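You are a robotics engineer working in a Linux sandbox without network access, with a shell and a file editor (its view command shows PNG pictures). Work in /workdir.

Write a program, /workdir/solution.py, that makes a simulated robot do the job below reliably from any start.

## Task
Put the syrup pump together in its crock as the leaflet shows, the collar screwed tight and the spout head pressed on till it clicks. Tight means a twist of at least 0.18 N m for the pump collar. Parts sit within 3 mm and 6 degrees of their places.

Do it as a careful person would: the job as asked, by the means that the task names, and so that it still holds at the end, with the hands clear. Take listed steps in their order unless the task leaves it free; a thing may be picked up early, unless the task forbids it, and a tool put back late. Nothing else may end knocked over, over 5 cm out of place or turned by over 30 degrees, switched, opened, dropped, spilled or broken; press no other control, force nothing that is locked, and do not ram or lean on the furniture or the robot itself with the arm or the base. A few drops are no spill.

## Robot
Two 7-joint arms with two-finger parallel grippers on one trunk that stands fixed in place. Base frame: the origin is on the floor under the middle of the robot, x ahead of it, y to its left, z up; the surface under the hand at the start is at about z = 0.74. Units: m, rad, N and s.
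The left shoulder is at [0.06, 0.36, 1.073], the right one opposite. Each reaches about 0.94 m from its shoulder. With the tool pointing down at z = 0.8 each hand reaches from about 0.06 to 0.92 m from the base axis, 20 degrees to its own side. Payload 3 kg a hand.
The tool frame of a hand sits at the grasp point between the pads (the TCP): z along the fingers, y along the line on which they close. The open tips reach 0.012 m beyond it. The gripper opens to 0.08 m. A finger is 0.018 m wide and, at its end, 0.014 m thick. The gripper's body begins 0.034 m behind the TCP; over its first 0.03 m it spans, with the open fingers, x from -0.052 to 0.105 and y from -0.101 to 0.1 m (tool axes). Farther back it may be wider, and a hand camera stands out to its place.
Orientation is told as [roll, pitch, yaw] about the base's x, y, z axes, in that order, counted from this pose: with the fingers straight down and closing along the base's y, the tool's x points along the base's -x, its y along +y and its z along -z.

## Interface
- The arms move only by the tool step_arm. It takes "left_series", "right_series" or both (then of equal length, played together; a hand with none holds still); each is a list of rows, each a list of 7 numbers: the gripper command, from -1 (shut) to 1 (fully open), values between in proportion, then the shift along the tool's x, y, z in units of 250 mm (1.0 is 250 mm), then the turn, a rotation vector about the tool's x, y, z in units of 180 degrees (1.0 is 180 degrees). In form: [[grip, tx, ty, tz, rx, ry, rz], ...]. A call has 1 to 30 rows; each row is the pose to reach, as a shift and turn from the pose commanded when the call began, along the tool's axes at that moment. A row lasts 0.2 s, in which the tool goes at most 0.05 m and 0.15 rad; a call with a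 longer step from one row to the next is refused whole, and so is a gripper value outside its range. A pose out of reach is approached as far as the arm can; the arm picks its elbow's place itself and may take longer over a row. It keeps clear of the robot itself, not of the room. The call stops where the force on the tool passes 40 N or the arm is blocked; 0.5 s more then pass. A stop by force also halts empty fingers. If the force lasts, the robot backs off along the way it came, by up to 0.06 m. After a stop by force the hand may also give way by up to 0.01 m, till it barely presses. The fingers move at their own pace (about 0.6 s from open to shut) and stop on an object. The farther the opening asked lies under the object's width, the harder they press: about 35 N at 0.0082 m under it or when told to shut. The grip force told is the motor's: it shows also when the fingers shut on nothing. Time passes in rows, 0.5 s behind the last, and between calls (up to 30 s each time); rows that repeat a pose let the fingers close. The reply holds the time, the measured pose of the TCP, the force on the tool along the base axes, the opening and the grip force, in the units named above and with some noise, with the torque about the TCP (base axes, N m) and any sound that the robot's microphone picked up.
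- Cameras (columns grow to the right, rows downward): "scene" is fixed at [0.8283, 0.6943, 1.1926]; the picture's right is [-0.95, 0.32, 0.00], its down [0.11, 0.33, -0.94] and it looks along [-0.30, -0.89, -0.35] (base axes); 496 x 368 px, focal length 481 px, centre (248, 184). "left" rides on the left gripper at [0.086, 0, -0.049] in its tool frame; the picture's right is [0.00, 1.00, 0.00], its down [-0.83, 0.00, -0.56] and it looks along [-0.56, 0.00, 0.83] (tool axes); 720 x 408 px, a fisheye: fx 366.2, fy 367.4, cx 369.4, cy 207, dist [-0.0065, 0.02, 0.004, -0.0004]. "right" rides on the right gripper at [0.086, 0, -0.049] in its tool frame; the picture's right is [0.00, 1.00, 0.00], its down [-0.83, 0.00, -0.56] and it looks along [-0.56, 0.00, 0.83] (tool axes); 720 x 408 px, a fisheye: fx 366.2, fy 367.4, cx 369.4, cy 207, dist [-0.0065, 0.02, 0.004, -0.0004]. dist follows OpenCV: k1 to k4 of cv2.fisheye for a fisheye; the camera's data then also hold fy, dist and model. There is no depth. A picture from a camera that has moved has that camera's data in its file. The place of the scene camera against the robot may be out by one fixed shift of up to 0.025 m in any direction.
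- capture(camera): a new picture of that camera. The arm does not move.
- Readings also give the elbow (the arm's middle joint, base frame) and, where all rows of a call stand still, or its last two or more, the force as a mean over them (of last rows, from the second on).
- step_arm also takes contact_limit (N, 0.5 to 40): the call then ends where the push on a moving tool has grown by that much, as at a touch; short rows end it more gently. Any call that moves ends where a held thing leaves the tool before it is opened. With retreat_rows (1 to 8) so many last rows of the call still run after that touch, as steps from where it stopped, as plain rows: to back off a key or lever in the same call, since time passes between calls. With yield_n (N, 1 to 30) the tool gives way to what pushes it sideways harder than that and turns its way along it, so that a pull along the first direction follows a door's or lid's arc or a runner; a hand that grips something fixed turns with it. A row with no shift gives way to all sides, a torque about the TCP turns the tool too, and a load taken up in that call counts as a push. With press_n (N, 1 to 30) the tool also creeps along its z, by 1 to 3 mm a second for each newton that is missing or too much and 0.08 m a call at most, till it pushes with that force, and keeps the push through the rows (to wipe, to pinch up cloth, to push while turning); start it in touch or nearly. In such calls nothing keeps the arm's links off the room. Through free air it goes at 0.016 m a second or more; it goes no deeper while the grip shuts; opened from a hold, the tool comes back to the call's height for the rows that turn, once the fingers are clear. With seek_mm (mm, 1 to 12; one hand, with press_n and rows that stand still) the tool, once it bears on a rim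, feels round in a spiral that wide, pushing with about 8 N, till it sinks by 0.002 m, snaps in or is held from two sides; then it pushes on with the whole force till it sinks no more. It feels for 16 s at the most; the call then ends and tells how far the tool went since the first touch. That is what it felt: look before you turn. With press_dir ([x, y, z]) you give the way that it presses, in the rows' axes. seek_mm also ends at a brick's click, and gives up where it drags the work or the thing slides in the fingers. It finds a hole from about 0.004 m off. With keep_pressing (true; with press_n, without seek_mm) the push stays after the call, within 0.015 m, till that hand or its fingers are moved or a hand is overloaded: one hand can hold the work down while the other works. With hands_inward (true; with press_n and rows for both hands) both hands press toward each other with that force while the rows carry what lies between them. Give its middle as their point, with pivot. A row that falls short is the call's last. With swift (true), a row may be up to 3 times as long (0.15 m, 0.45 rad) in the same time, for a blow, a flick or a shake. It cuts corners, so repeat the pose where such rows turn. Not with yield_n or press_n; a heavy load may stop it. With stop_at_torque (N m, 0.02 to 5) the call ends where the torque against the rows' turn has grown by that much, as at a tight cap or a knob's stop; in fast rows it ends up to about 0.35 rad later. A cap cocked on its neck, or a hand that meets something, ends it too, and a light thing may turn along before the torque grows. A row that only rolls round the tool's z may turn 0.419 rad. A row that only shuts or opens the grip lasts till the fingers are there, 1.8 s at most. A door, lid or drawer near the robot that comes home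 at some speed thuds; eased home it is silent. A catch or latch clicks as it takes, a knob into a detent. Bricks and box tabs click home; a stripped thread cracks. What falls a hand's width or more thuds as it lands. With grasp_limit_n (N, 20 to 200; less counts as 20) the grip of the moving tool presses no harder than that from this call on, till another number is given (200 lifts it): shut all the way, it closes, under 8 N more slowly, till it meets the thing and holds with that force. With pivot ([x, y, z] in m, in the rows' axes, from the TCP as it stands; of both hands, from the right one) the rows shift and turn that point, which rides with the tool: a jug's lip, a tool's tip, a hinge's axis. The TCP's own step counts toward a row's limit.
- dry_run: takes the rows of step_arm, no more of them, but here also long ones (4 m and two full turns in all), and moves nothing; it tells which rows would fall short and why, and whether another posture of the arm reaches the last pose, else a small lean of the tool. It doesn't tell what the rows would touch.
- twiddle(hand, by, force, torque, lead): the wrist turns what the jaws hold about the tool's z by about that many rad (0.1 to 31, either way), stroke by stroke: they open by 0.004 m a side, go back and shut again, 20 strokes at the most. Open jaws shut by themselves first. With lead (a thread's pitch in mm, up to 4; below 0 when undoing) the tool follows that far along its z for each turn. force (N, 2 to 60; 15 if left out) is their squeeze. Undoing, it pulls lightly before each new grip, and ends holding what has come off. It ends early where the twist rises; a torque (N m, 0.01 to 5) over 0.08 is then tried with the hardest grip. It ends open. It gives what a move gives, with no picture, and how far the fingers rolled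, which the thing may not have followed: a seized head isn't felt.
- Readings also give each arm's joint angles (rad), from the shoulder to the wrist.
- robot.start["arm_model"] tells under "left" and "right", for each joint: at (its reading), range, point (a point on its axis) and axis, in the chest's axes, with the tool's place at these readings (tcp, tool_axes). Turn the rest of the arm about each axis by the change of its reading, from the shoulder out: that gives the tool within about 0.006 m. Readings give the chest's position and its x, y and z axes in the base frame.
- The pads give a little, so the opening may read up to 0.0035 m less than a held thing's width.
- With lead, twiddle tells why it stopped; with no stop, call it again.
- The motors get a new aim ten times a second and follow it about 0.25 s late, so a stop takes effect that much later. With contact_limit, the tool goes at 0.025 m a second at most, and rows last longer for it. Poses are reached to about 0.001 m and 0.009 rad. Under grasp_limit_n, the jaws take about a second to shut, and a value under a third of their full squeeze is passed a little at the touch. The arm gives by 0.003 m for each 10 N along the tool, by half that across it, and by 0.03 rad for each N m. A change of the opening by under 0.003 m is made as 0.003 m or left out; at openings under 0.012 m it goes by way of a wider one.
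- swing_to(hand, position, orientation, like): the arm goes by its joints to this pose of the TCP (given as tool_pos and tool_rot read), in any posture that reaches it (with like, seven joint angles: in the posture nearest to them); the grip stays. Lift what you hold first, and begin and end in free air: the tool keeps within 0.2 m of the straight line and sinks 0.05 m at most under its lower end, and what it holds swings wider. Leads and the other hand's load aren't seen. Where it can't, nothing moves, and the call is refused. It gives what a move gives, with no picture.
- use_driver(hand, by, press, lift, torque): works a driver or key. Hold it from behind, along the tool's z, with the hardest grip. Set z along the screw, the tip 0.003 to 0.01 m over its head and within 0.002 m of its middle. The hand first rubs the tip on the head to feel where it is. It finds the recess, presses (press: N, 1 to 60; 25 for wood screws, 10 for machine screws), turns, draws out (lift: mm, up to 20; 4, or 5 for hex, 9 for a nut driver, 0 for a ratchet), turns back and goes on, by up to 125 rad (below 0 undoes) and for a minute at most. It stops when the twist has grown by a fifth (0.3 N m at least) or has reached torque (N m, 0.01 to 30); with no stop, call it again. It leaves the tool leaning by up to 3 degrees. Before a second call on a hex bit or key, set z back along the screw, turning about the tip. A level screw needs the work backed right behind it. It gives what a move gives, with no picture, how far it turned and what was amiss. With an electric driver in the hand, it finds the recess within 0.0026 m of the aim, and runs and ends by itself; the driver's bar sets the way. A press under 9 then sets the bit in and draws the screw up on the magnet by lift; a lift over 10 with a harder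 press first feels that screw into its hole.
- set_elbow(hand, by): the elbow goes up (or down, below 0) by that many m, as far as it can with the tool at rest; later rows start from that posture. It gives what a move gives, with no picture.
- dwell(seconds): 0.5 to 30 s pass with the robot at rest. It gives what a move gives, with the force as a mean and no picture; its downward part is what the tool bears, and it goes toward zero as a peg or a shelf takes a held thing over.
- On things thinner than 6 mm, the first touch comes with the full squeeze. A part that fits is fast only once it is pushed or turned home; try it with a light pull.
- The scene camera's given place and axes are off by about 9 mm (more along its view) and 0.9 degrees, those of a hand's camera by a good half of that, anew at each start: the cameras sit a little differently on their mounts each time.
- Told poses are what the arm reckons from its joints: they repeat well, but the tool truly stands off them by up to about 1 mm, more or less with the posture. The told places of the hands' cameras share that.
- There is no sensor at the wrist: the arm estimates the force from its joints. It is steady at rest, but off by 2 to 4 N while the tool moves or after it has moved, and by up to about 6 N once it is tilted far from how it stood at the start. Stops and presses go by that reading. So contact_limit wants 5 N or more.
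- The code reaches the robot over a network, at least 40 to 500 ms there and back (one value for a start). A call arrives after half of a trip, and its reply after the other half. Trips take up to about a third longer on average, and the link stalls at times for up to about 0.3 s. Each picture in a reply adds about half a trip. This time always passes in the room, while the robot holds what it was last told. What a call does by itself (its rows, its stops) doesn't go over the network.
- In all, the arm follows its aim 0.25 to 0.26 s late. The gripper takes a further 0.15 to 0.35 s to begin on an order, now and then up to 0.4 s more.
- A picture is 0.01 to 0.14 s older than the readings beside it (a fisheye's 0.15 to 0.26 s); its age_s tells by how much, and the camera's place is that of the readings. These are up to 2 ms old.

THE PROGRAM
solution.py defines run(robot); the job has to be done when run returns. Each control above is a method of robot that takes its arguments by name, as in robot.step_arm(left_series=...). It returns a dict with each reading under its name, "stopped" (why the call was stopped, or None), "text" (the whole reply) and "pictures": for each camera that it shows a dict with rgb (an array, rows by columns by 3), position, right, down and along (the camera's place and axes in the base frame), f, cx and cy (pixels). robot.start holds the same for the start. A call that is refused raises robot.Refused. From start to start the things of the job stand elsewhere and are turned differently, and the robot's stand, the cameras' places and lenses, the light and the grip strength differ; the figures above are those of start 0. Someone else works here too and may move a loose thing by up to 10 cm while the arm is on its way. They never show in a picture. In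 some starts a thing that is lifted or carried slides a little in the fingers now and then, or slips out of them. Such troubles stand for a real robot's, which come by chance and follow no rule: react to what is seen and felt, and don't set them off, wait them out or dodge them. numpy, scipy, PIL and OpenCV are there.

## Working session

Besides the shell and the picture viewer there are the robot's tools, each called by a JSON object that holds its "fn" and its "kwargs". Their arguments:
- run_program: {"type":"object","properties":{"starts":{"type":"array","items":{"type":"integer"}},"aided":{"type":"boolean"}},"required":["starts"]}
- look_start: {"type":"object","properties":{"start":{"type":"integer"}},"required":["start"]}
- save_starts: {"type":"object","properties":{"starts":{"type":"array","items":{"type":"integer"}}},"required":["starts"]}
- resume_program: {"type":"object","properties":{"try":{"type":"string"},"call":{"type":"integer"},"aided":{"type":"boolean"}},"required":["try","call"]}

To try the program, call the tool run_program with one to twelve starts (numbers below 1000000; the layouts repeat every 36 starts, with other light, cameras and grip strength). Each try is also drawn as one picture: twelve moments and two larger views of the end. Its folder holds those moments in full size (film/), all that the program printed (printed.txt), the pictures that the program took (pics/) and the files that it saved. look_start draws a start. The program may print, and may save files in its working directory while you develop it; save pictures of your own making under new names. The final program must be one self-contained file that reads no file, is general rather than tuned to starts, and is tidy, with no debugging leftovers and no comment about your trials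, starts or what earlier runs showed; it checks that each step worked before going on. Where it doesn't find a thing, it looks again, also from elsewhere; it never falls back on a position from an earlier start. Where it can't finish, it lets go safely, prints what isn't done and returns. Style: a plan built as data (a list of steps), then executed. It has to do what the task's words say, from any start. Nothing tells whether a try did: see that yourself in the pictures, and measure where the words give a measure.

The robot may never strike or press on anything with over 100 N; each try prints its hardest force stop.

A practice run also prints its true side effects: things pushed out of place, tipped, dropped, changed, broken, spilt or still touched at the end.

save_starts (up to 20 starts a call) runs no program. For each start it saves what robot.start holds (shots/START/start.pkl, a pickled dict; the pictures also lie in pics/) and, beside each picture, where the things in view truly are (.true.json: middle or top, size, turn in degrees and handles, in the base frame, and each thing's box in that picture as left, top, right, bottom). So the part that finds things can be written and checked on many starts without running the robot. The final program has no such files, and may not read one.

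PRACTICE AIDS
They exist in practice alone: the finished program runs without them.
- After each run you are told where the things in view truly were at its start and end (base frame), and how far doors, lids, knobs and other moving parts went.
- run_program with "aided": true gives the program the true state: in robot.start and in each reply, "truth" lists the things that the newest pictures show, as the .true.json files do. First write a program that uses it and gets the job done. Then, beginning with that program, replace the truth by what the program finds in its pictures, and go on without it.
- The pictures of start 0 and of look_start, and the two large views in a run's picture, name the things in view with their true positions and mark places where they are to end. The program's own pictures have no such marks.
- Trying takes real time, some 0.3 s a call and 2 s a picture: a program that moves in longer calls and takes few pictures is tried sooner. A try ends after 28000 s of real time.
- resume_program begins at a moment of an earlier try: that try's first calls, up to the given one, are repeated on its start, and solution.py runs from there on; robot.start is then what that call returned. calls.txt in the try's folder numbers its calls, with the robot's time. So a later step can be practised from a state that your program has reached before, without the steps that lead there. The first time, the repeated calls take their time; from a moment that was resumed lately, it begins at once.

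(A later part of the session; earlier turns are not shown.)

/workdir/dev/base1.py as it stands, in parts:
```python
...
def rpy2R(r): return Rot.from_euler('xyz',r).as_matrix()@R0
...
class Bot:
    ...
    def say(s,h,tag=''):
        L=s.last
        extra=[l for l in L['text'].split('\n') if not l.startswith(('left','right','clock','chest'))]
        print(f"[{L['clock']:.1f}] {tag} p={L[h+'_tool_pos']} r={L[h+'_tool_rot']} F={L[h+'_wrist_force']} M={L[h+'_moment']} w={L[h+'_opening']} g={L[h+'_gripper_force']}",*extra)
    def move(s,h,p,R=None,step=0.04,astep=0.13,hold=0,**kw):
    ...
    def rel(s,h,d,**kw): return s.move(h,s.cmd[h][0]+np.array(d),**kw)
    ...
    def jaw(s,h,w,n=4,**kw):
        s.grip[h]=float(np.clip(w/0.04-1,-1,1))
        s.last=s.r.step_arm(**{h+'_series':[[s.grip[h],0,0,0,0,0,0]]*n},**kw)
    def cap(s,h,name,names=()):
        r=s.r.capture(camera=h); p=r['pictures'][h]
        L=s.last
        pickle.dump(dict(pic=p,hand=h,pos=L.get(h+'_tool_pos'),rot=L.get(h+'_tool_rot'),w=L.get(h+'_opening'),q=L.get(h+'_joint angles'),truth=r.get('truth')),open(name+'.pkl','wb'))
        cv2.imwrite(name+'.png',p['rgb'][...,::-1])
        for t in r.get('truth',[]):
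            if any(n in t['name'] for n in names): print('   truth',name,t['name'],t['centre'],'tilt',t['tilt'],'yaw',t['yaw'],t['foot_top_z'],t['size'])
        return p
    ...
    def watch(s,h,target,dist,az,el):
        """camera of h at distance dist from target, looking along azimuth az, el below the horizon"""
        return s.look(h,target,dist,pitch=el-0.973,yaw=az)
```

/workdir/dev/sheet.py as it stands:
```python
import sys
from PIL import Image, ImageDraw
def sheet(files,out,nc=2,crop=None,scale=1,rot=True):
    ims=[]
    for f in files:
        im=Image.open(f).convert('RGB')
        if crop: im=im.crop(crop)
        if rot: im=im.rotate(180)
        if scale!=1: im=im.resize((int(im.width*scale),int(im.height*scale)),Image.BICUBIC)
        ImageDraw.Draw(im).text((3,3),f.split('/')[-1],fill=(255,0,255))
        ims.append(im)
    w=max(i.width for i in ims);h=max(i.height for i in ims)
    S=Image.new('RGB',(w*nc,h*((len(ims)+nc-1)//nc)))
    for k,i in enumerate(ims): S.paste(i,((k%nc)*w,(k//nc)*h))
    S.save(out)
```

{"fn": "run_program", "kwargs": {"starts": [4], "aided": true}}

```text
start 4: the program ran to its end; ended at 41 s after 41 calls; force stops 0; side effects: none; picture: runs/007_start4/film.png
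truly, at the start (base frame, m): neck seal middle [0.489, 0.115, 0.759], turned -79.0 degrees; pump barrel middle [0.47, 0.351, 0.796], turned 50.0 degrees; valve ball middle [0.524, -0.119, 0.748], turned -144.0 degrees; pump spring middle [0.581, -0.089, 0.765], turned 151.0 degrees; pump plunger middle [0.411, 0.086, 0.779], turned -30.0 degrees; portion ring middle [0.451, -0.214, 0.747], turned -31.0 degrees; pump collar middle [0.428, 0.009, 0.752], turned -13.0 degrees; spout head middle [0.544, -0.242, 0.755], turned -88.0 degrees; drying block middle [0.57, 0.205, 0.765], turned -90.0 degrees; valve rest middle [0.483, 0.146, 0.75], turned -79.0 degrees; syrup crock middle [0.55, 0.0, 0.809], turned -90.0 degrees; hopper seal middle [0.508, 0.516, 0.747], turned -90.0 degrees; teal muesli card middle [0.412, 0.515, 0.771], turned -90.0 degrees; syrup pump leaflet middle [0.854, 0.028, 0.873], turned -83.0 degrees; hopper lid middle [0.626, 0.558, 0.754], turned -90.0 degrees; orange granola card middle [0.368, 0.515, 0.771], turned -90.0 degrees
truly, at the end (base frame, m): neck seal middle [0.489, 0.115, 0.759], turned -77.0 degrees; pump barrel middle [0.47, 0.351, 0.796], turned 50.0 degrees; valve ball middle [0.524, -0.119, 0.748], turned -144.0 degrees; pump spring middle [0.581, -0.089, 0.765], turned 151.0 degrees; pump plunger middle [0.411, 0.086, 0.779], turned -30.0 degrees; portion ring middle [0.451, -0.214, 0.747], turned -31.0 degrees; pump collar middle [0.428, 0.009, 0.752], turned -13.0 degrees; spout head middle [0.544, -0.242, 0.755], turned -88.0 degrees; syrup crock middle [0.55, 0.0, 0.809], turned -90.0 degrees; valve rest middle [0.483, 0.146, 0.75], turned -79.0 degrees; drying block middle [0.57, 0.205, 0.765], turned -90.0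 degrees; syrup pump leaflet middle [0.854, 0.028, 0.873], turned -83.0 degrees
.3] M=[0.02, 0.0, 0.07] w=0.0599 g=0.0
   truth seal1 neck seal [0.489, 0.115, 0.759] tilt 0 yaw -79.0 [0.756, 0.762] [0.041, 0.041, 0.006]
[21.1] jaw 0.046 p=[0.4889, 0.1147, 0.7711] r=[0.002, -0.002, -0.904] F=[-0.4, -0.4, -0.4] M=[0.02, 0.01, 0.08] w=0.0459 g=0.1
   truth seal_46 neck seal [0.489, 0.115, 0.759] tilt 0 yaw -79.0 [0.756, 0.762] [0.041, 0.041, 0.006]
[22.9] jaw 0.042 p=[0.4889, 0.1147, 0.7711] r=[0.002, -0.002, -0.904] F=[-0.4, -0.4, -0.4] M=[0.01, 0.0, 0.07] w=0.0421 g=0.1
   truth seal_42 neck seal [0.489, 0.115, 0.759] tilt 0 yaw -79.0 [0.756, 0.762] [0.041, 0.041, 0.006]
[25.2] jaw 0.039 p=[0.4889, 0.1147, 0.7711] r=[0.002, -0.002, -0.904] F=[-0.4, -0.5, -0.4] M=[0.02, 0.02, 0.06] w=0.0402 g=4.0
   truth seal_39 neck seal [0.489, 0.115, 0.759] tilt 0 yaw -79.0 [0.756, 0.762] [0.041, 0.041, 0.006]
[26.5] lift p=[0.489, 0.1147, 0.7811] r=[0.004, -0.002, -0.904] F=[1.0, 0.0, -1.7] M=[0.02, 0.14, 0.07] w=0.0389 g=0.0 stopped in row 3 (left hand): the held thing left the tool; the commanded pose is now the measured one
   truth seal2 neck seal [0.489, 0.115, 0.759] tilt 0 yaw -77.0 [0.756, 0.762] [0.041, 0.041, 0.006]
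[30.6] over crock p=[0.55, -0.0001, 0.9301] r=[-0.006, -0.005, -0.896] F=[0.0, 0.5, -1.2] M=[-0.06, -0.04, 0.09] w=0.0389 g=0.1
   truth seal3 neck seal [0.489, 0.115, 0.759] tilt 0 yaw -77.0 [0.756, 0.762] [0.041, 0.041, 0.006]
   truth neck1 neck seal [0.489, 0.115, 0.759] tilt 0 yaw -77.0 [0.756, 0.762] [0.041, 0.041, 0.006]
[33.1] near p=[0.5502, -0.0002, 0.8999] r=[-0.002, 0.0, -0.9] F=[-1.1, 0.9, -1.7] M=[-0.18, -0.1, 0.28] w=0.0389 g=0.0
   truth seal4 neck seal [0.489, 0.115, 0.759] tilt 0 yaw -77.0 [0.756, 0.762] [0.041, 0.041, 0.006]
[36.7] touch p=[0.5498, 0.0004, 0.8902] r=[-0.002, 0.0, -0.9] F=[-0.2, 0.2, 1.3] M=[0.03, 0.05, 0.29] w=0.0389 g=0.0 stopped in row 13 (left hand): the force on the tool changed by as much as was asked; the commanded pose now lies on the row's line, as far along as the tool got
   truth seal5 neck seal [0.489, 0.115, 0.759] tilt 0 yaw -77.0 [0.756, 0.762] [0.041, 0.041, 0.006]
   truth neck2 neck seal [0.489, 0.115, 0.759] tilt 0 yaw -77.0 [0.756, 0.762] [0.041, 0.041, 0.006]
[39.2] open p=[0.5498, 0.0004, 0.8901] r=[-0.002, 0.0, -0.9] F=[1.1, 0.1, 0.6] M=[0.02, 0.16, 0.27] w=0.0548 g=0.1
   truth seal6 neck seal [0.489, 0.115, 0.759] tilt 0 yaw -77.0 [0.756, 0.762] [0.041, 0.041, 0.006]
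   truth neck3 neck seal [0.489, 0.115, 0.759] tilt 0 yaw -77.0 [0.756, 0.762] [0.041, 0.041, 0.006]
```

```bash
cd /workdir; head -22 runs/007_start4/printed.txt | cut -c1-220; python3 - <<'E'
import sys; sys.path.insert(0,'dev')
from sheet import sheet
d='runs/007_start4/'
sheet([d+f'{n}.png' for n in 'seal0 seal1 seal_39 seal2 seal5 neck2'.split()],'pics/a.png',3,(210,140,530,408),2)
E
```

```text
[4.7] watch p=[0.55, -0.1306, 0.9844] r=[-0.002, -0.67, 1.574] F=[-1.5, 0.7, 1.2] M=[0.05, -0.25, -0.18] w=0.0799 g=0.0
taken
[7.4] over p=[0.4893, 0.1152, 0.9498] r=[0.003, -0.002, -0.896] F=[1.0, 2.1, 0.2] M=[-0.23, 0.1, 0.14] w=0.0799 g=0.0
[9.3] jaw p=[0.4892, 0.1154, 0.9499] r=[0.002, -0.002, -0.896] F=[0.7, 2.1, 0.3] M=[-0.22, 0.08, 0.13] w=0.0599 g=0.1
[10.8] low p=[0.4891, 0.1152, 0.8005] r=[0.002, -0.002, -0.896] F=[-0.6, 0.1, -0.3] M=[-0.03, -0.06, 0.08] w=0.0599 g=0.1
   truth seal0 neck seal [0.489, 0.115, 0.759] tilt 0 yaw -79.0 [0.756, 0.762] [0.041, 0.041, 0.006]
[11.9] fine p=[0.489, 0.1149, 0.7999] r=[0.002, -0.002, -0.904] F=[-0.3, 1.1, 1.1] M=[-0.19, -0.08, 0.01] w=0.0599 g=0.1
[0.4889 0.1148 0.7995]
[12.8] fine p=[0.4892, 0.1148, 0.7998] r=[0.0, 0.007, -0.904] F=[-0.7, 0.1, 0.5] M=[0.05, -0.06, 0.14] w=0.0599 g=0.0
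[0.4889 0.1149 0.7996]
[13.7] fine p=[0.4889, 0.1151, 0.7997] r=[-0.007, -0.005, -0.895] F=[1.2, 0.2, -0.7] M=[0.0, 0.17, 0.15] w=0.0599 g=0.1
[0.4887 0.1151 0.7998]
[14.6] 0.3mm p=[0.489, 0.115, 0.7998] r=[-0.005, -0.005, -0.895] F=[1.3, 0.2, -0.8] M=[-0.01, 0.17, 0.15] w=0.0599 g=0.1
[15.5] 0.3mm p=[0.489, 0.115, 0.7998] r=[-0.005, -0.005, -0.895] F=[1.2, 0.1, -0.7] M=[0.02, 0.16, 0.14] w=0.0599 g=0.1
[16.4] 0.3mm p=[0.489, 0.115, 0.7998] r=[-0.005, -0.005, -0.895] F=[1.2, 0.0, -0.7] M=[0.02, 0.17, 0.15] w=0.0599 g=0.1
[17.3] 0.3mm p=[0.4896, 0.1153, 0.7998] r=[-0.007, -0.005, -0.895] F=[0.5, -0.8, -0.5] M=[0.22, 0.03, 0.13] w=0.0599 g=0.0
[18.2] down p=[0.4895, 0.1155, 0.7712] r=[0.002, -0.001, -0.896] F=[-1.1, 0.2, -1.0] M=[0.1, -0.04, 0.11] w=0.0599 g=0.1
[19.1] fine p=[0.4889, 0.1147, 0.7712] r=[0.002, -0.002, -0.904] F=[-0.5, -0.5, -0.3] M=[0.02, 0.0, 0.07] w=0.0599 g=0.0
   truth seal1 neck seal [0.489, 0.115, 0.759] tilt 0 yaw -79.0 [0.756, 0.762] [0.041, 0.041, 0.006]
[21.1] jaw 0.046 p=[0.4889, 0.1147, 0.7711] r=[0.002, -0.002, -0.904] F=[-0.4, -0.4, -0.4] M=[0.02, 0.01, 0.08] w=0.0459 g=0.1
   truth seal_46 neck seal [0.489, 0.115, 0.759] tilt 0 yaw -79.0 [0.756, 0.762] [0.041, 0.041, 0.006]
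[22.9] jaw 0.042 p=[0.4889, 0.1147, 0.7711] r=[0.002, -0.002, -0.904] F=[-0.4, -0.4, -0.4] M=[0.01, 0.0, 0.07] w=0.0421 g=0.1
```

View /workdir/pics/a.png

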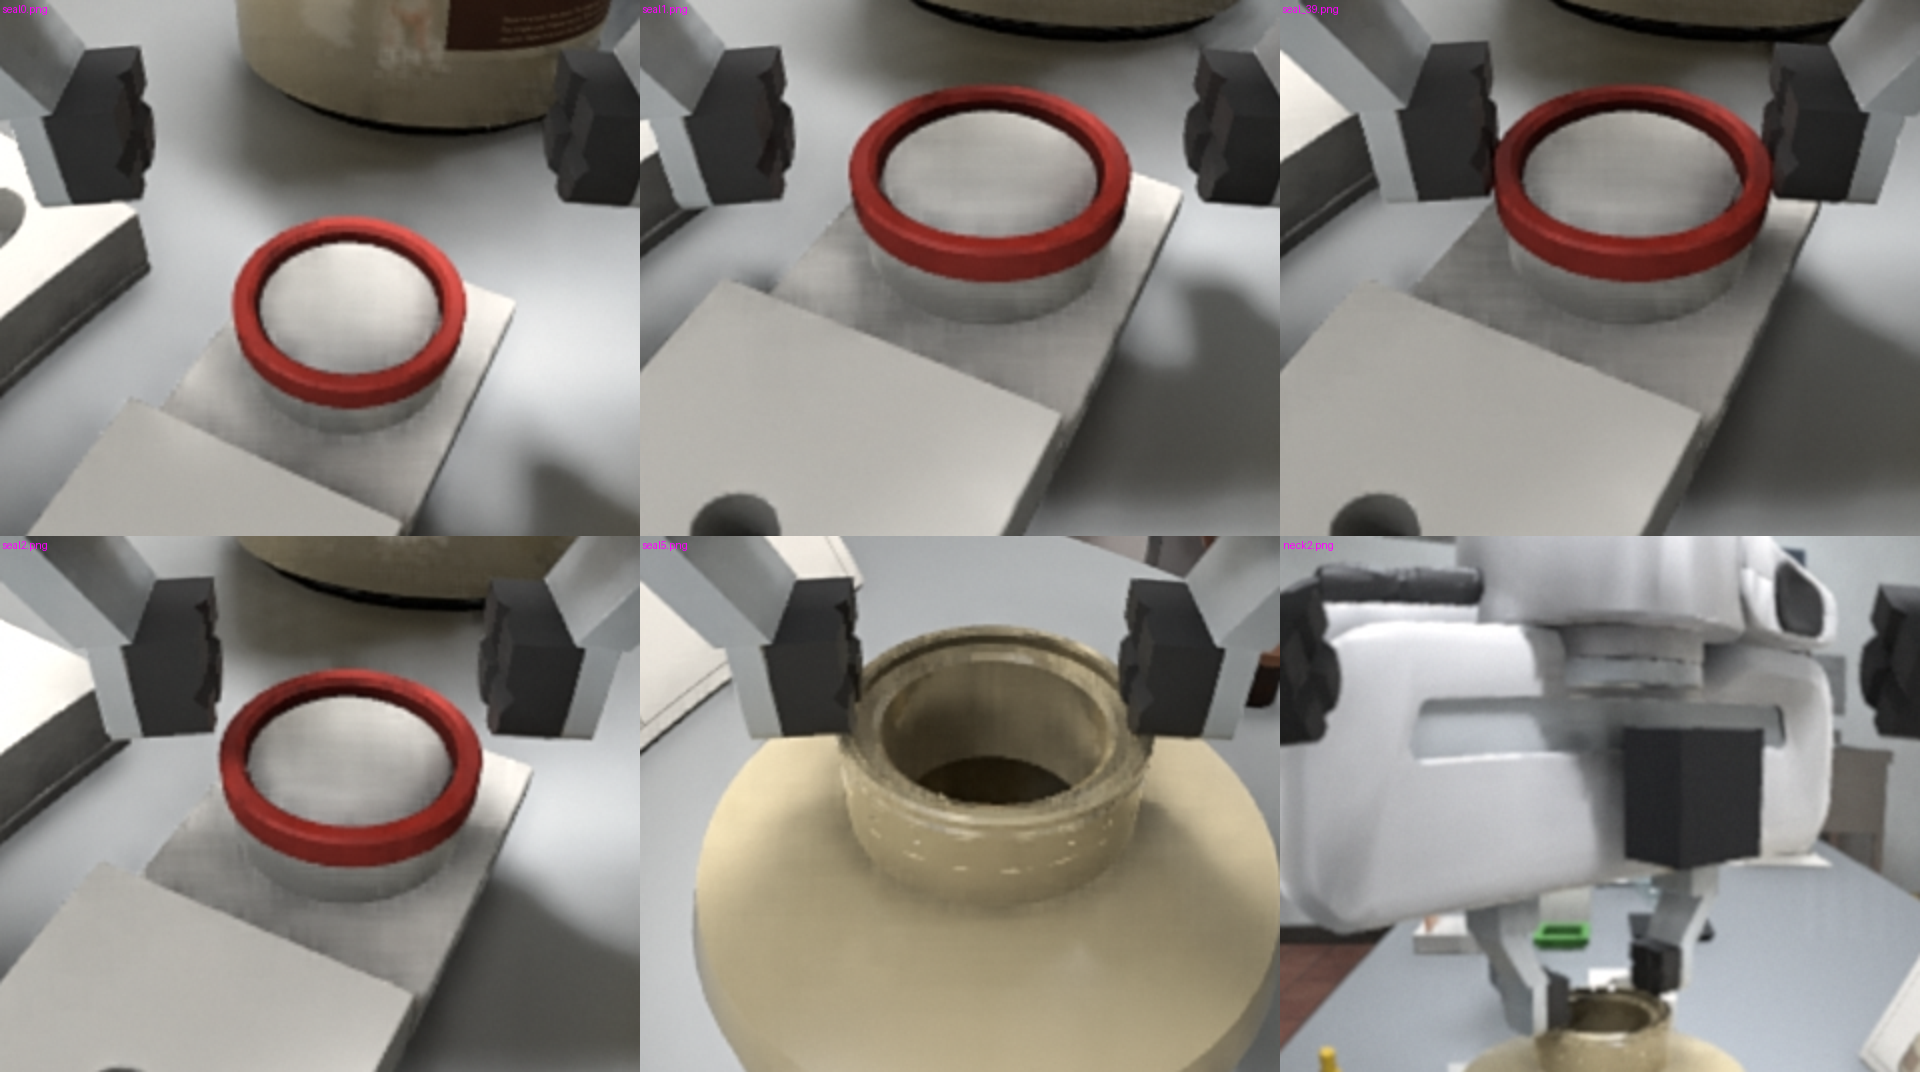

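```bash
cd /workdir; cat dev/base1.py > solution.py; cat >> solution.py <<'E'
def run(robot):
    b=Bot(robot); h='left'
    C=np.array([0.55,0,0.878])
    b.move('right',[0.5,-0.3,1.05]); b.watch('right',C+[0,0,0.02],0.26,np.pi/2,0.2)
    R=rpy2R([0,0,-1.0])
    S=np.array([0.489,0.115,0.762])
    b.move(h,[*S[:2],0.95],R); b.jaw(h,0.06,1)
    b.move(h,[*S[:2],0.80],R)
    b.move(h,[*S[:2],0.7690],R); b.say(h,'down')
    for w in (0.039,0.036):
        b.jaw(h,w); b.say(h,f'jaw {w}'); b.cap(h,f'seal_{int(w*1000)}',['neck'])
    b.rel(h,[0,0,0.02],step=0.005); b.say(h,'lift'); b.cap(h,'seal2',['neck'])
    b.move(h,[*S[:2],0.93],R); b.move(h,[*C[:2],0.93],R); b.say(h,'over crock'); b.cap(h,'seal3',['neck'])
    b.move(h,[*C[:2],0.895],R);  b.say(h,'near');  b.cap(h,'seal4',['neck'])
    b.move(h,[*C[:2],0.885],R,step=0.001,contact_limit=6); b.say(h,'touch'); b.cap(h,'seal5',['neck']); b.cap('right','neck2')
    b.jaw(h,0.055); b.say(h,'open'); b.move(h,[*C[:2],0.91],R);b.cap(h,'seal6',['neck']); b.cap('right','neck3')
E
```

```text
(no output)
```

{"fn": "run_program", "kwargs": {"starts": [4], "aided": true}}

```text
start 4: the program ran to its end; ended at 31 s after 24 calls; force stops 0; side effects: none; picture: runs/008_start4/film.png
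truly, at the start (base frame, m): neck seal middle [0.489, 0.115, 0.759], turned -79.0 degrees; pump barrel middle [0.47, 0.351, 0.796], turned 50.0 degrees; valve ball middle [0.524, -0.119, 0.748], turned -144.0 degrees; pump spring middle [0.581, -0.089, 0.765], turned 151.0 degrees; pump plunger middle [0.411, 0.086, 0.779], turned -30.0 degrees; portion ring middle [0.451, -0.214, 0.747], turned -31.0 degrees; pump collar middle [0.428, 0.009, 0.752], turned -13.0 degrees; spout head middle [0.544, -0.242, 0.755], turned -88.0 degrees; drying block middle [0.57, 0.205, 0.765], turned -90.0 degrees; valve rest middle [0.483, 0.146, 0.75], turned -79.0 degrees; syrup crock middle [0.55, 0.0, 0.809], turned -90.0 degrees; hopper seal middle [0.508, 0.516, 0.747], turned -90.0 degrees; teal muesli card middle [0.412, 0.515, 0.771], turned -90.0 degrees; syrup pump leaflet middle [0.854, 0.028, 0.873], turned -83.0 degrees; hopper lid middle [0.626, 0.558, 0.754], turned -90.0 degrees; orange granola card middle [0.368, 0.515, 0.771], turned -90.0 degrees
truly, at the end (base frame, m): neck seal middle [0.49, 0.115, 0.759], turned -81.0 degrees; pump barrel middle [0.47, 0.351, 0.796], turned 50.0 degrees; valve ball middle [0.524, -0.119, 0.748], turned -144.0 degrees; pump spring middle [0.581, -0.089, 0.765], turned 151.0 degrees; pump plunger middle [0.411, 0.086, 0.779], turned -30.0 degrees; portion ring middle [0.451, -0.214, 0.747], turned -31.0 degrees; pump collar middle [0.428, 0.009, 0.752], turned -13.0 degrees; spout head middle [0.544, -0.242, 0.755], turned -88.0 degrees; syrup crock middle [0.55, 0.0, 0.809], turned -90.0 degrees; valve rest middle [0.483, 0.146, 0.75], turned -78.0 degrees; drying block middle [0.57, 0.205, 0.765], turned -90.0 degrees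; syrup pump leaflet middle [0.854, 0.028, 0.873], turned -83.0 degrees
[12.5] down p=[0.4895, 0.1151, 0.7684] r=[0.0, 0.003, -0.995] F=[0.0, 0.7, -0.8] M=[-0.07, -0.01, 0.14] w=0.0599 g=0.1
[15.6] jaw 0.039 p=[0.4891, 0.1154, 0.7688] r=[0.0, 0.003, -0.995] F=[-0.5, -0.6, -0.3] M=[0.11, -0.11, 0.16] w=0.0392 g=31.4 stopped in row 4 (left hand): the held thing left the tool; the commanded pose is now the measured one
   truth seal_39 neck seal [0.49, 0.115, 0.759] tilt 0 yaw -79.0 [0.756, 0.762] [0.041, 0.041, 0.006]
[17.8] jaw 0.036 p=[0.4891, 0.1154, 0.7688] r=[0.0, 0.003, -0.995] F=[-0.7, -0.5, -0.1] M=[0.09, -0.14, 0.15] w=0.0392 g=18.0
   truth seal_36 neck seal [0.49, 0.115, 0.759] tilt 0 yaw -79.0 [0.756, 0.762] [0.041, 0.041, 0.006]
[19.1] lift p=[0.4891, 0.1155, 0.7786] r=[0.0, 0.003, -0.995] F=[1.5, -0.1, -1.0] M=[-0.07, 0.13, 0.08] w=0.034 g=0.3 stopped in row 3 (left hand): the held thing left the tool; the commanded pose is now the measured one
   truth seal2 neck seal [0.49, 0.115, 0.762] tilt 1 yaw -80.0 [0.759, 0.766] [0.041, 0.041, 0.006]
[22.6] over crock p=[0.5499, -0.0005, 0.9296] r=[0.002, 0.005, -1.004] F=[-0.3, -1.5, -1.6] M=[0.2, 0.04, 0.16] w=0.037 g=0.0
   truth seal3 neck seal [0.49, 0.115, 0.759] tilt 0 yaw -81.0 [0.756, 0.762] [0.041, 0.041, 0.006]
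[23.8] near p=[0.5498, -0.0006, 0.8952] r=[0.002, 0.002, -1.003] F=[0.1, -0.8, -0.1] M=[0.09, 0.12, 0.11] w=0.037 g=0.1
   truth seal4 neck seal [0.49, 0.115, 0.759] tilt 0 yaw -81.0 [0.756, 0.762] [0.041, 0.041, 0.006]
[26.8] touch p=[0.5496, 0.0001, 0.8902] r=[0.0, 0.002, -1.003] F=[0.8, 0.6, -0.3] M=[0.05, 0.12, 0.15] w=0.037 g=0.0 stopped in row 10 (left hand): the force on the tool changed by as much as was asked; the commanded pose now lies on the row's line, as far along as the tool got
   truth seal5 neck seal [0.49, 0.115, 0.759] tilt 0 yaw -81.0 [0.756, 0.762] [0.041, 0.041, 0.006]
[29.2] open p=[0.5497, -0.0, 0.8901] r=[0.002, 0.002, -1.003] F=[0.9, 0.7, -0.3] M=[0.06, 0.13, 0.15] w=0.0551 g=0.1
   truth seal6 neck seal [0.49, 0.115, 0.759] tilt 0 yaw -81.0 [0.756, 0.762] [0.041, 0.041, 0.006]
```

```bash
cd /workdir; python3 - <<'E'
import sys,glob; sys.path.insert(0,'dev')
from sheet import sheet
d=sorted(glob.glob('runs/*'))[-1]+'/'
sheet([d+f'{n}.png' for n in 'seal_36 seal2 seal4 seal5 seal6 neck3'.split()],'pics/a.png',3,(210,140,530,408),1.7)
E
```

```text
(no output)
```

View /workdir/pics/a.png

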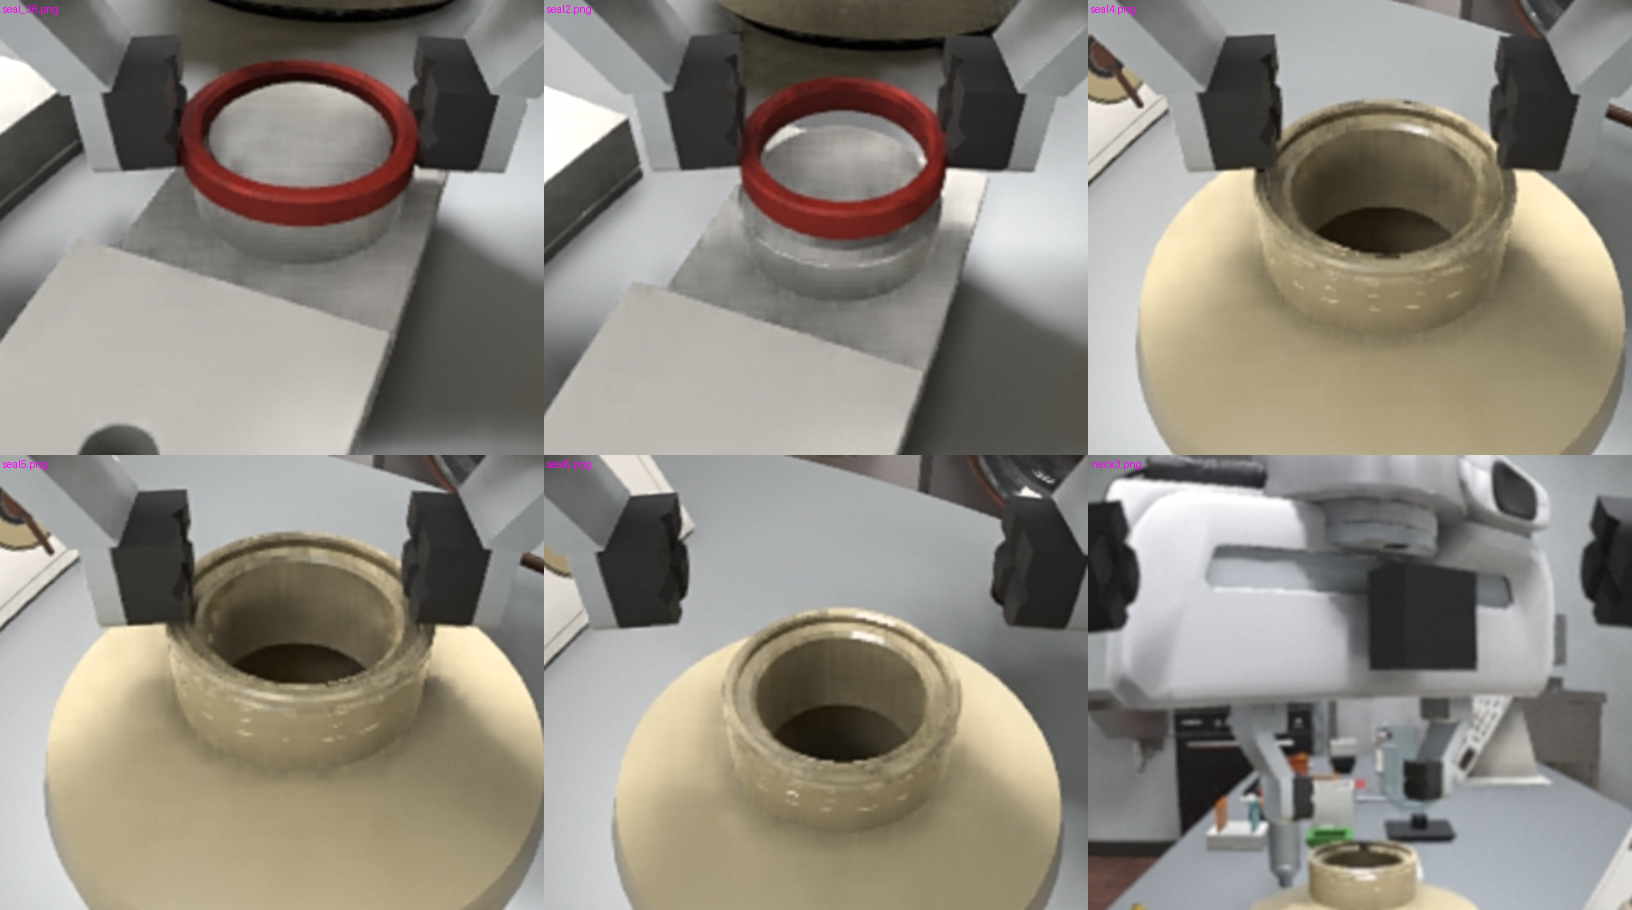

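```bash
cd /workdir; cat dev/base1.py > solution.py; cat >> solution.py <<'E'
def run(robot):
    b=Bot(robot); h='left'
    C=np.array([0.55,0,0.878])
    b.move('right',[0.5,-0.3,1.05]); b.watch('right',C+[0,0,0.02],0.26,np.pi/2,0.2)
    R=rpy2R([0,0,-1.0])
    S=np.array([0.489,0.115,0.762])
    b.move(h,[*S[:2],0.95],R); b.jaw(h,0.06,1)
    b.move(h,[*S[:2],0.80],R)
    b.move(h,[*S[:2],0.7690],R); b.say(h,'down')
    b.jaw(h,0.030); b.say(h,f'jaw')
    for i in range(4):
        b.rel(h,[0,0,0.003],step=0.003); b.say(h,'lift'); b.cap(h,f'lift{i}',['neck'])
    for w in (0.026,0.022,0.018,0.026,0.030):
        b.jaw(h,w); b.say(h,f'jaw {w}'); b.cap(h,f'seal_{int(w*1000)}',['neck'])
    b.move(h,[*S[:2],0.93],R); b.move(h,[*C[:2],0.93],R); b.say(h,'over crock')
    b.move(h,[*C[:2],0.895],R);  b.say(h,'near');  b.cap(h,'seal4',['neck'])
    b.move(h,[*C[:2],0.885],R,step=0.001,contact_limit=6); b.say(h,'touch'); b.cap(h,'seal5',['neck'])
    b.jaw(h,0.055); b.say(h,'open'); b.move(h,[*C[:2],0.91],R);b.cap(h,'seal6',['neck']); b.cap('right','neck3')
E
cat > dev/sh.py <<'E'
import sys,glob; sys.path.insert(0,'/workdir/dev')
from sheet import sheet
import argparse
a=argparse.ArgumentParser(); a.add_argument('names',nargs='+'); a.add_argument('-r',default=None); a.add_argument('-n',type=int,default=3); a.add_argument('-s',type=float,default=1.5); a.add_argument('-c',default='210,140,530,408'); a.add_argument('-o',default='a')
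a=a.parse_args()
d=(sorted(glob.glob('/workdir/runs/*'))[-1] if a.r is None else glob.glob(f'/workdir/runs/{a.r}*')[0])+'/'
fs=[f for n in a.names for f in sorted(glob.glob(d+n+'.png'))]
sheet(fs,f'/workdir/pics/{a.o}.png',a.n,tuple(map(int,a.c.split(','))) if a.c!='0' else None,a.s)
E
```

```text
(no output)
```

{"fn": "run_program", "kwargs": {"starts": [4], "aided": true}}

```text
start 4: the program ran to its end; ended at 39 s after 35 calls; force stops 0; side effects: none; picture: runs/009_start4/film.png
truly, at the start (base frame, m): neck seal middle [0.489, 0.115, 0.759], turned -79.0 degrees; pump barrel middle [0.47, 0.351, 0.796], turned 50.0 degrees; valve ball middle [0.524, -0.119, 0.748], turned -144.0 degrees; pump spring middle [0.581, -0.089, 0.765], turned 151.0 degrees; pump plunger middle [0.411, 0.086, 0.779], turned -30.0 degrees; portion ring middle [0.451, -0.214, 0.747], turned -31.0 degrees; pump collar middle [0.428, 0.009, 0.752], turned -13.0 degrees; spout head middle [0.544, -0.242, 0.755], turned -88.0 degrees; drying block middle [0.57, 0.205, 0.765], turned -90.0 degrees; valve rest middle [0.483, 0.146, 0.75], turned -79.0 degrees; syrup crock middle [0.55, 0.0, 0.809], turned -90.0 degrees; hopper seal middle [0.508, 0.516, 0.747], turned -90.0 degrees; teal muesli card middle [0.412, 0.515, 0.771], turned -90.0 degrees; syrup pump leaflet middle [0.854, 0.028, 0.873], turned -83.0 degrees; hopper lid middle [0.626, 0.558, 0.754], turned -90.0 degrees; orange granola card middle [0.368, 0.515, 0.771], turned -90.0 degrees
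truly, at the end (base frame, m): neck seal middle [0.489, 0.116, 0.759], turned -70.0 degrees; pump barrel middle [0.47, 0.351, 0.796], turned 50.0 degrees; valve ball middle [0.524, -0.119, 0.748], turned -144.0 degrees; pump spring middle [0.581, -0.089, 0.765], turned 151.0 degrees; pump plunger middle [0.383, 0.148, 0.749], turned 35.0 degrees; portion ring middle [0.451, -0.214, 0.747], turned -31.0 degrees; pump collar middle [0.428, 0.009, 0.752], turned -13.0 degrees; spout head middle [0.544, -0.242, 0.755], turned -88.0 degrees; syrup crock middle [0.55, 0.0, 0.809], turned -90.0 degrees; valve rest middle [0.48, 0.146, 0.75], turned -73.0 degrees; drying block middle [0.57, 0.205, 0.765], turned -90.0 degrees; syrup pump leaflet middle [0.854, 0.028, 0.873], turned -83.0 degrees
96] r=[0.002, 0.002, -0.995] F=[-0.4, 0.0, -0.8] M=[0.05, -0.1, 0.07] w=0.0297 g=0.3
   truth lift2 neck seal [0.487, 0.115, 0.761] tilt 9 yaw -70.0 [0.755, 0.768] [0.041, 0.041, 0.006]
[19.0] lift p=[0.4887, 0.1148, 0.7822] r=[0.002, 0.002, -0.995] F=[1.4, -0.1, -1.2] M=[0.11, 0.17, -0.02] w=0.0297 g=0.1
   truth lift3 neck seal [0.489, 0.116, 0.759] tilt 0 yaw -70.0 [0.756, 0.762] [0.041, 0.041, 0.006]
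[20.8] jaw 0.026 p=[0.4887, 0.1148, 0.7822] r=[0.002, 0.002, -0.995] F=[1.3, -0.1, -1.2] M=[0.12, 0.17, -0.01] w=0.0257 g=0.0
   truth seal_26 neck seal [0.489, 0.116, 0.759] tilt 0 yaw -70.0 [0.756, 0.762] [0.041, 0.041, 0.006]
[22.6] jaw 0.022 p=[0.4887, 0.1148, 0.7822] r=[0.002, 0.002, -0.995] F=[1.2, 0.0, -1.1] M=[0.11, 0.16, -0.03] w=0.0216 g=0.1
   truth seal_22 neck seal [0.489, 0.116, 0.759] tilt 0 yaw -70.0 [0.756, 0.762] [0.041, 0.041, 0.006]
[24.4] jaw 0.018 p=[0.4888, 0.1148, 0.7822] r=[0.002, 0.002, -0.995] F=[1.4, -0.1, -1.3] M=[0.12, 0.18, -0.02] w=0.0175 g=0.0
   truth seal_18 neck seal [0.489, 0.116, 0.759] tilt 0 yaw -70.0 [0.756, 0.762] [0.041, 0.041, 0.006]
[26.5] jaw 0.026 p=[0.4888, 0.1148, 0.7822] r=[0.002, 0.002, -0.995] F=[1.4, 0.1, -1.1] M=[0.11, 0.19, -0.03] w=0.0257 g=0.0
   truth seal_26 neck seal [0.489, 0.116, 0.759] tilt 0 yaw -70.0 [0.756, 0.762] [0.041, 0.041, 0.006]
[28.7] jaw 0.03 p=[0.4888, 0.1148, 0.7822] r=[0.002, 0.002, -0.995] F=[1.1, 0.0, -1.1] M=[0.12, 0.16, -0.03] w=0.0297 g=0.1
   truth seal_30 neck seal [0.489, 0.116, 0.759] tilt 0 yaw -70.0 [0.756, 0.762] [0.041, 0.041, 0.006]
[32.0] over crock p=[0.5501, 0.0003, 0.9304] r=[0.003, 0.0, -1.001] F=[-0.2, 0.0, -1.3] M=[0.08, -0.04, 0.15] w=0.0297 g=0.0
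[32.9] near p=[0.5498, -0.0, 0.8959] r=[0.003, -0.002, -1.001] F=[-1.8, -0.5, -1.1] M=[0.01, -0.07, 0.02] w=0.0297 g=0.2
   truth seal4 neck seal [0.489, 0.116, 0.759] tilt 0 yaw -70.0 [0.756, 0.762] [0.041, 0.041, 0.006]
[35.6] touch p=[0.5498, 0.0, 0.8901] r=[0.002, -0.002, -1.001] F=[-0.5, 0.3, -0.1] M=[-0.02, -0.05, 0.16] w=0.0297 g=0.1 stopped in row 9 (left hand): the force on the tool changed by as much as was asked; the commanded pose now lies on the row's line, as far along as the tool got
   truth seal5 neck seal [0.489, 0.116, 0.759] tilt 0 yaw -70.0 [0.756, 0.762] [0.041, 0.041, 0.006]
[37.7] open p=[0.5497, 0.0, 0.8901] r=[0.002, -0.002, -1.001] F=[-0.5, 0.3, -0.4] M=[-0.01, -0.05, 0.15] w=0.0545 g=0.0
   truth seal6 neck seal [0.489, 0.116, 0.759] tilt 0 yaw -70.0 [0.756, 0.762] [0.041, 0.041, 0.006]
```

```bash
cd /workdir; head -8 runs/009*/printed.txt | cut -c1-260; python3 dev/sh.py lift0 lift1 lift3 seal_18 seal4 seal5 seal6 neck3 -n 4 -s 1.3
```

```text
[11.0] down p=[0.4887, 0.115, 0.7686] r=[0.002, 0.003, -1.004] F=[0.0, -0.5, -0.2] M=[0.11, 0.0, 0.1] w=0.0599 g=0.1
[12.9] jaw p=[0.4886, 0.1152, 0.7687] r=[0.002, 0.003, -1.004] F=[0.2, -0.4, -0.2] M=[0.11, 0.0, 0.09] w=0.0389 g=29.6
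[14.9] lift p=[0.4888, 0.115, 0.7731] r=[0.002, 0.002, -0.995] F=[1.3, -0.5, -2.0] M=[0.18, 0.14, 0.0] w=0.0297 g=0.5 stopped in row 2 (left hand): the held thing left the tool; the commanded pose is now the measured one
   truth lift0 neck seal [0.489, 0.116, 0.764] tilt 0 yaw -73.0 [0.761, 0.767] [0.041, 0.041, 0.006]
[16.2] lift p=[0.4888, 0.115, 0.7758] r=[0.002, 0.002, -0.995] F=[-0.9, -0.7, -1.6] M=[0.12, -0.01, 0.15] w=0.03 g=1.0
   truth lift1 neck seal [0.489, 0.116, 0.764] tilt 2 yaw -72.0 [0.76, 0.767] [0.041, 0.041, 0.006]
[17.6] lift p=[0.4888, 0.1148, 0.7796] r=[0.002, 0.002, -0.995] F=[-0.4, 0.0, -0.8] M=[0.05, -0.1, 0.07] w=0.0297 g=0.3
   truth lift2 neck seal [0.487, 0.115, 0.761] tilt 9 yaw -70.0 [0.755, 0.768] [0.041, 0.041, 0.006]
```

View /workdir/pics/a.png

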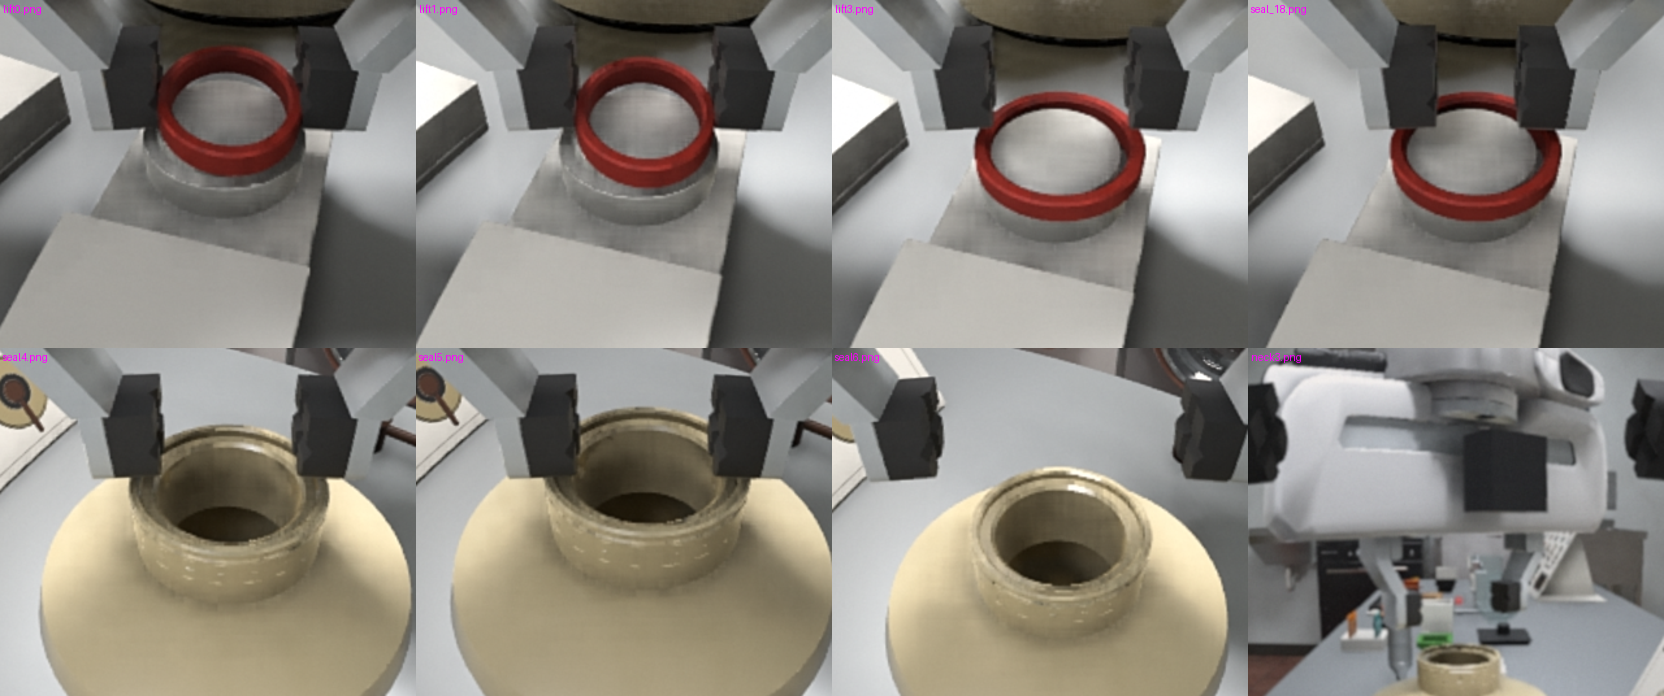

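```bash
cd /workdir; cat dev/base1.py > solution.py; cat >> solution.py <<'E'
def run(robot):
    b=Bot(robot); h='left'
    R=rpy2R([0,0,0.96])
    S=np.array([0.568,0.063,0.762])
    b.move(h,[*S[:2],0.95],R); b.jaw(h,0.06,1)
    b.move(h,[*S[:2],0.80],R)
    b.move(h,[*S[:2],0.7625],R); b.say(h,'down')
    b.jaw(h,0.0395); b.say(h,f'jaw'); b.cap(h,f'a0',['neck'])
    b.rel(h,[0,0,0.014],step=0.005); b.say(h,'lift'); b.cap(h,f'a1',['neck'])
    robot.dwell(seconds=4); b.cap(h,f'a2',['neck'])
    for i,w in enumerate((0.035,0.030,0.022)):
        b.jaw(h,w); b.say(h,f'jaw {w}'); b.cap(h,f'b{i}',['neck'])
        robot.dwell(seconds=4); b.cap(h,f'b{i}b',['neck'])
E
```

```text
(no output)
```

{"fn": "run_program", "kwargs": {"starts": [0], "aided": true}}

```text
start 0: the program ran to its end; ended at 34 s after 22 calls; force stops 0; side effects: none; picture: runs/010_start0/film.png
truly, at the start (base frame, m): neck seal middle [0.568, 0.063, 0.759], turned -125.0 degrees; pump barrel middle [0.878, 0.013, 0.796], turned -125.0 degrees; valve ball middle [0.709, 0.101, 0.748], turned 151.0 degrees; pump spring middle [0.726, 0.143, 0.765], turned 23.0 degrees; pump plunger middle [0.737, -0.151, 0.779], turned -150.0 degrees; portion ring middle [0.45, -0.054, 0.747], turned 19.0 degrees; pump collar middle [0.492, -0.152, 0.752], turned -26.0 degrees; spout head middle [0.37, -0.149, 0.755], turned -152.0 degrees; valve rest middle [0.587, 0.089, 0.75], turned -125.0 degrees; syrup crock middle [0.601, -0.106, 0.809], turned -135.0 degrees
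truly, at the end (base frame, m): neck seal middle [0.497, 0.01, 0.743], turned 57.0 degrees; pump barrel middle [0.878, 0.013, 0.796], turned -125.0 degrees; valve ball middle [0.709, 0.101, 0.748], turned 151.0 degrees; pump spring middle [0.726, 0.143, 0.765], turned 23.0 degrees; pump plunger middle [0.737, -0.151, 0.779], turned -150.0 degrees; portion ring middle [0.45, -0.054, 0.747], turned 19.0 degrees; pump collar middle [0.492, -0.152, 0.752], turned -26.0 degrees; spout head middle [0.37, -0.149, 0.755], turned -152.0 degrees; valve rest middle [0.586, 0.089, 0.75], turned -126.0 degrees; syrup crock middle [0.601, -0.106, 0.809], turned -135.0 degrees; drying block middle [0.76, 0.025, 0.765], turned -135.0 degrees; syrup pump leaflet middle [0.836, -0.257, 0.873], turned -136.0 degrees; teal muesli card middle [0.868, 0.356, 0.771], turned -135.0 degrees; card holder middle [0.852, 0.371, 0.751], turned -135.0 degrees; orange granola card middle [0.837, 0.387, 0.771], turned -135.0 degrees; hopper seal middle [0.936, 0.288, 0.747], turned -135.0 degrees
[5.5] down p=[0.5675, 0.0621, 0.7631] r=[-0.002, -0.003, 0.958] F=[1.2, 0.6, 0.1] M=[-0.19, 0.13, 0.19] w=0.0601 g=0.1
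[7.9] jaw p=[0.5675, 0.0628, 0.7625] r=[0.0, -0.003, 0.958] F=[1.3, 1.0, 0.1] M=[-0.21, 0.1, 0.19] w=0.0395 g=33.5 stopped in row 4 (left hand): the held thing left the tool; the commanded pose is now the measured one
   truth a0 neck seal [0.568, 0.064, 0.759] tilt 0 yaw -125.0 [0.756, 0.762] [0.041, 0.041, 0.006]
[9.7] lift p=[0.5675, 0.0627, 0.7763] r=[-0.002, -0.003, 0.958] F=[2.9, -0.1, -1.7] M=[-0.04, 0.22, -0.08] w=0.0395 g=0.1
   truth a1 neck seal [0.497, 0.01, 0.743] tilt 0 yaw 57.0 [0.74, 0.746] [0.041, 0.041, 0.006]
   truth a2 neck seal [0.497, 0.01, 0.743] tilt 0 yaw 57.0 [0.74, 0.746] [0.041, 0.041, 0.006]
[16.1] jaw 0.035 p=[0.5674, 0.0627, 0.7763] r=[-0.002, -0.003, 0.958] F=[2.6, 0.0, -1.7] M=[-0.06, 0.18, -0.07] w=0.0355 g=0.0
   truth b0 neck seal [0.497, 0.01, 0.743] tilt 0 yaw 57.0 [0.74, 0.746] [0.041, 0.041, 0.006]
   truth b0b neck seal [0.497, 0.01, 0.743] tilt 0 yaw 57.0 [0.74, 0.746] [0.041, 0.041, 0.006]
[22.8] jaw 0.03 p=[0.5674, 0.0627, 0.7763] r=[-0.002, -0.003, 0.958] F=[2.9, 0.1, -1.6] M=[-0.07, 0.21, -0.07] w=0.0306 g=0.1
   truth b1 neck seal [0.497, 0.01, 0.743] tilt 0 yaw 57.0 [0.74, 0.746] [0.041, 0.041, 0.006]
   truth b1b neck seal [0.497, 0.01, 0.743] tilt 0 yaw 57.0 [0.74, 0.746] [0.041, 0.041, 0.006]
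[29.4] jaw 0.022 p=[0.5674, 0.0627, 0.7763] r=[-0.002, -0.003, 0.958] F=[2.8, 0.0, -1.6] M=[-0.07, 0.19, -0.07] w=0.0225 g=0.1
   truth b2 neck seal [0.497, 0.01, 0.743] tilt 0 yaw 57.0 [0.74, 0.746] [0.041, 0.041, 0.006]
   truth b2b neck seal [0.497, 0.01, 0.743] tilt 0 yaw 57.0 [0.74, 0.746] [0.041, 0.041, 0.006]
```

```bash
cd /workdir; python3 dev/sh.py a0 a1 a2 b0b b1b b2b -n 3 -s 1.3
```

```text
(no output)
```

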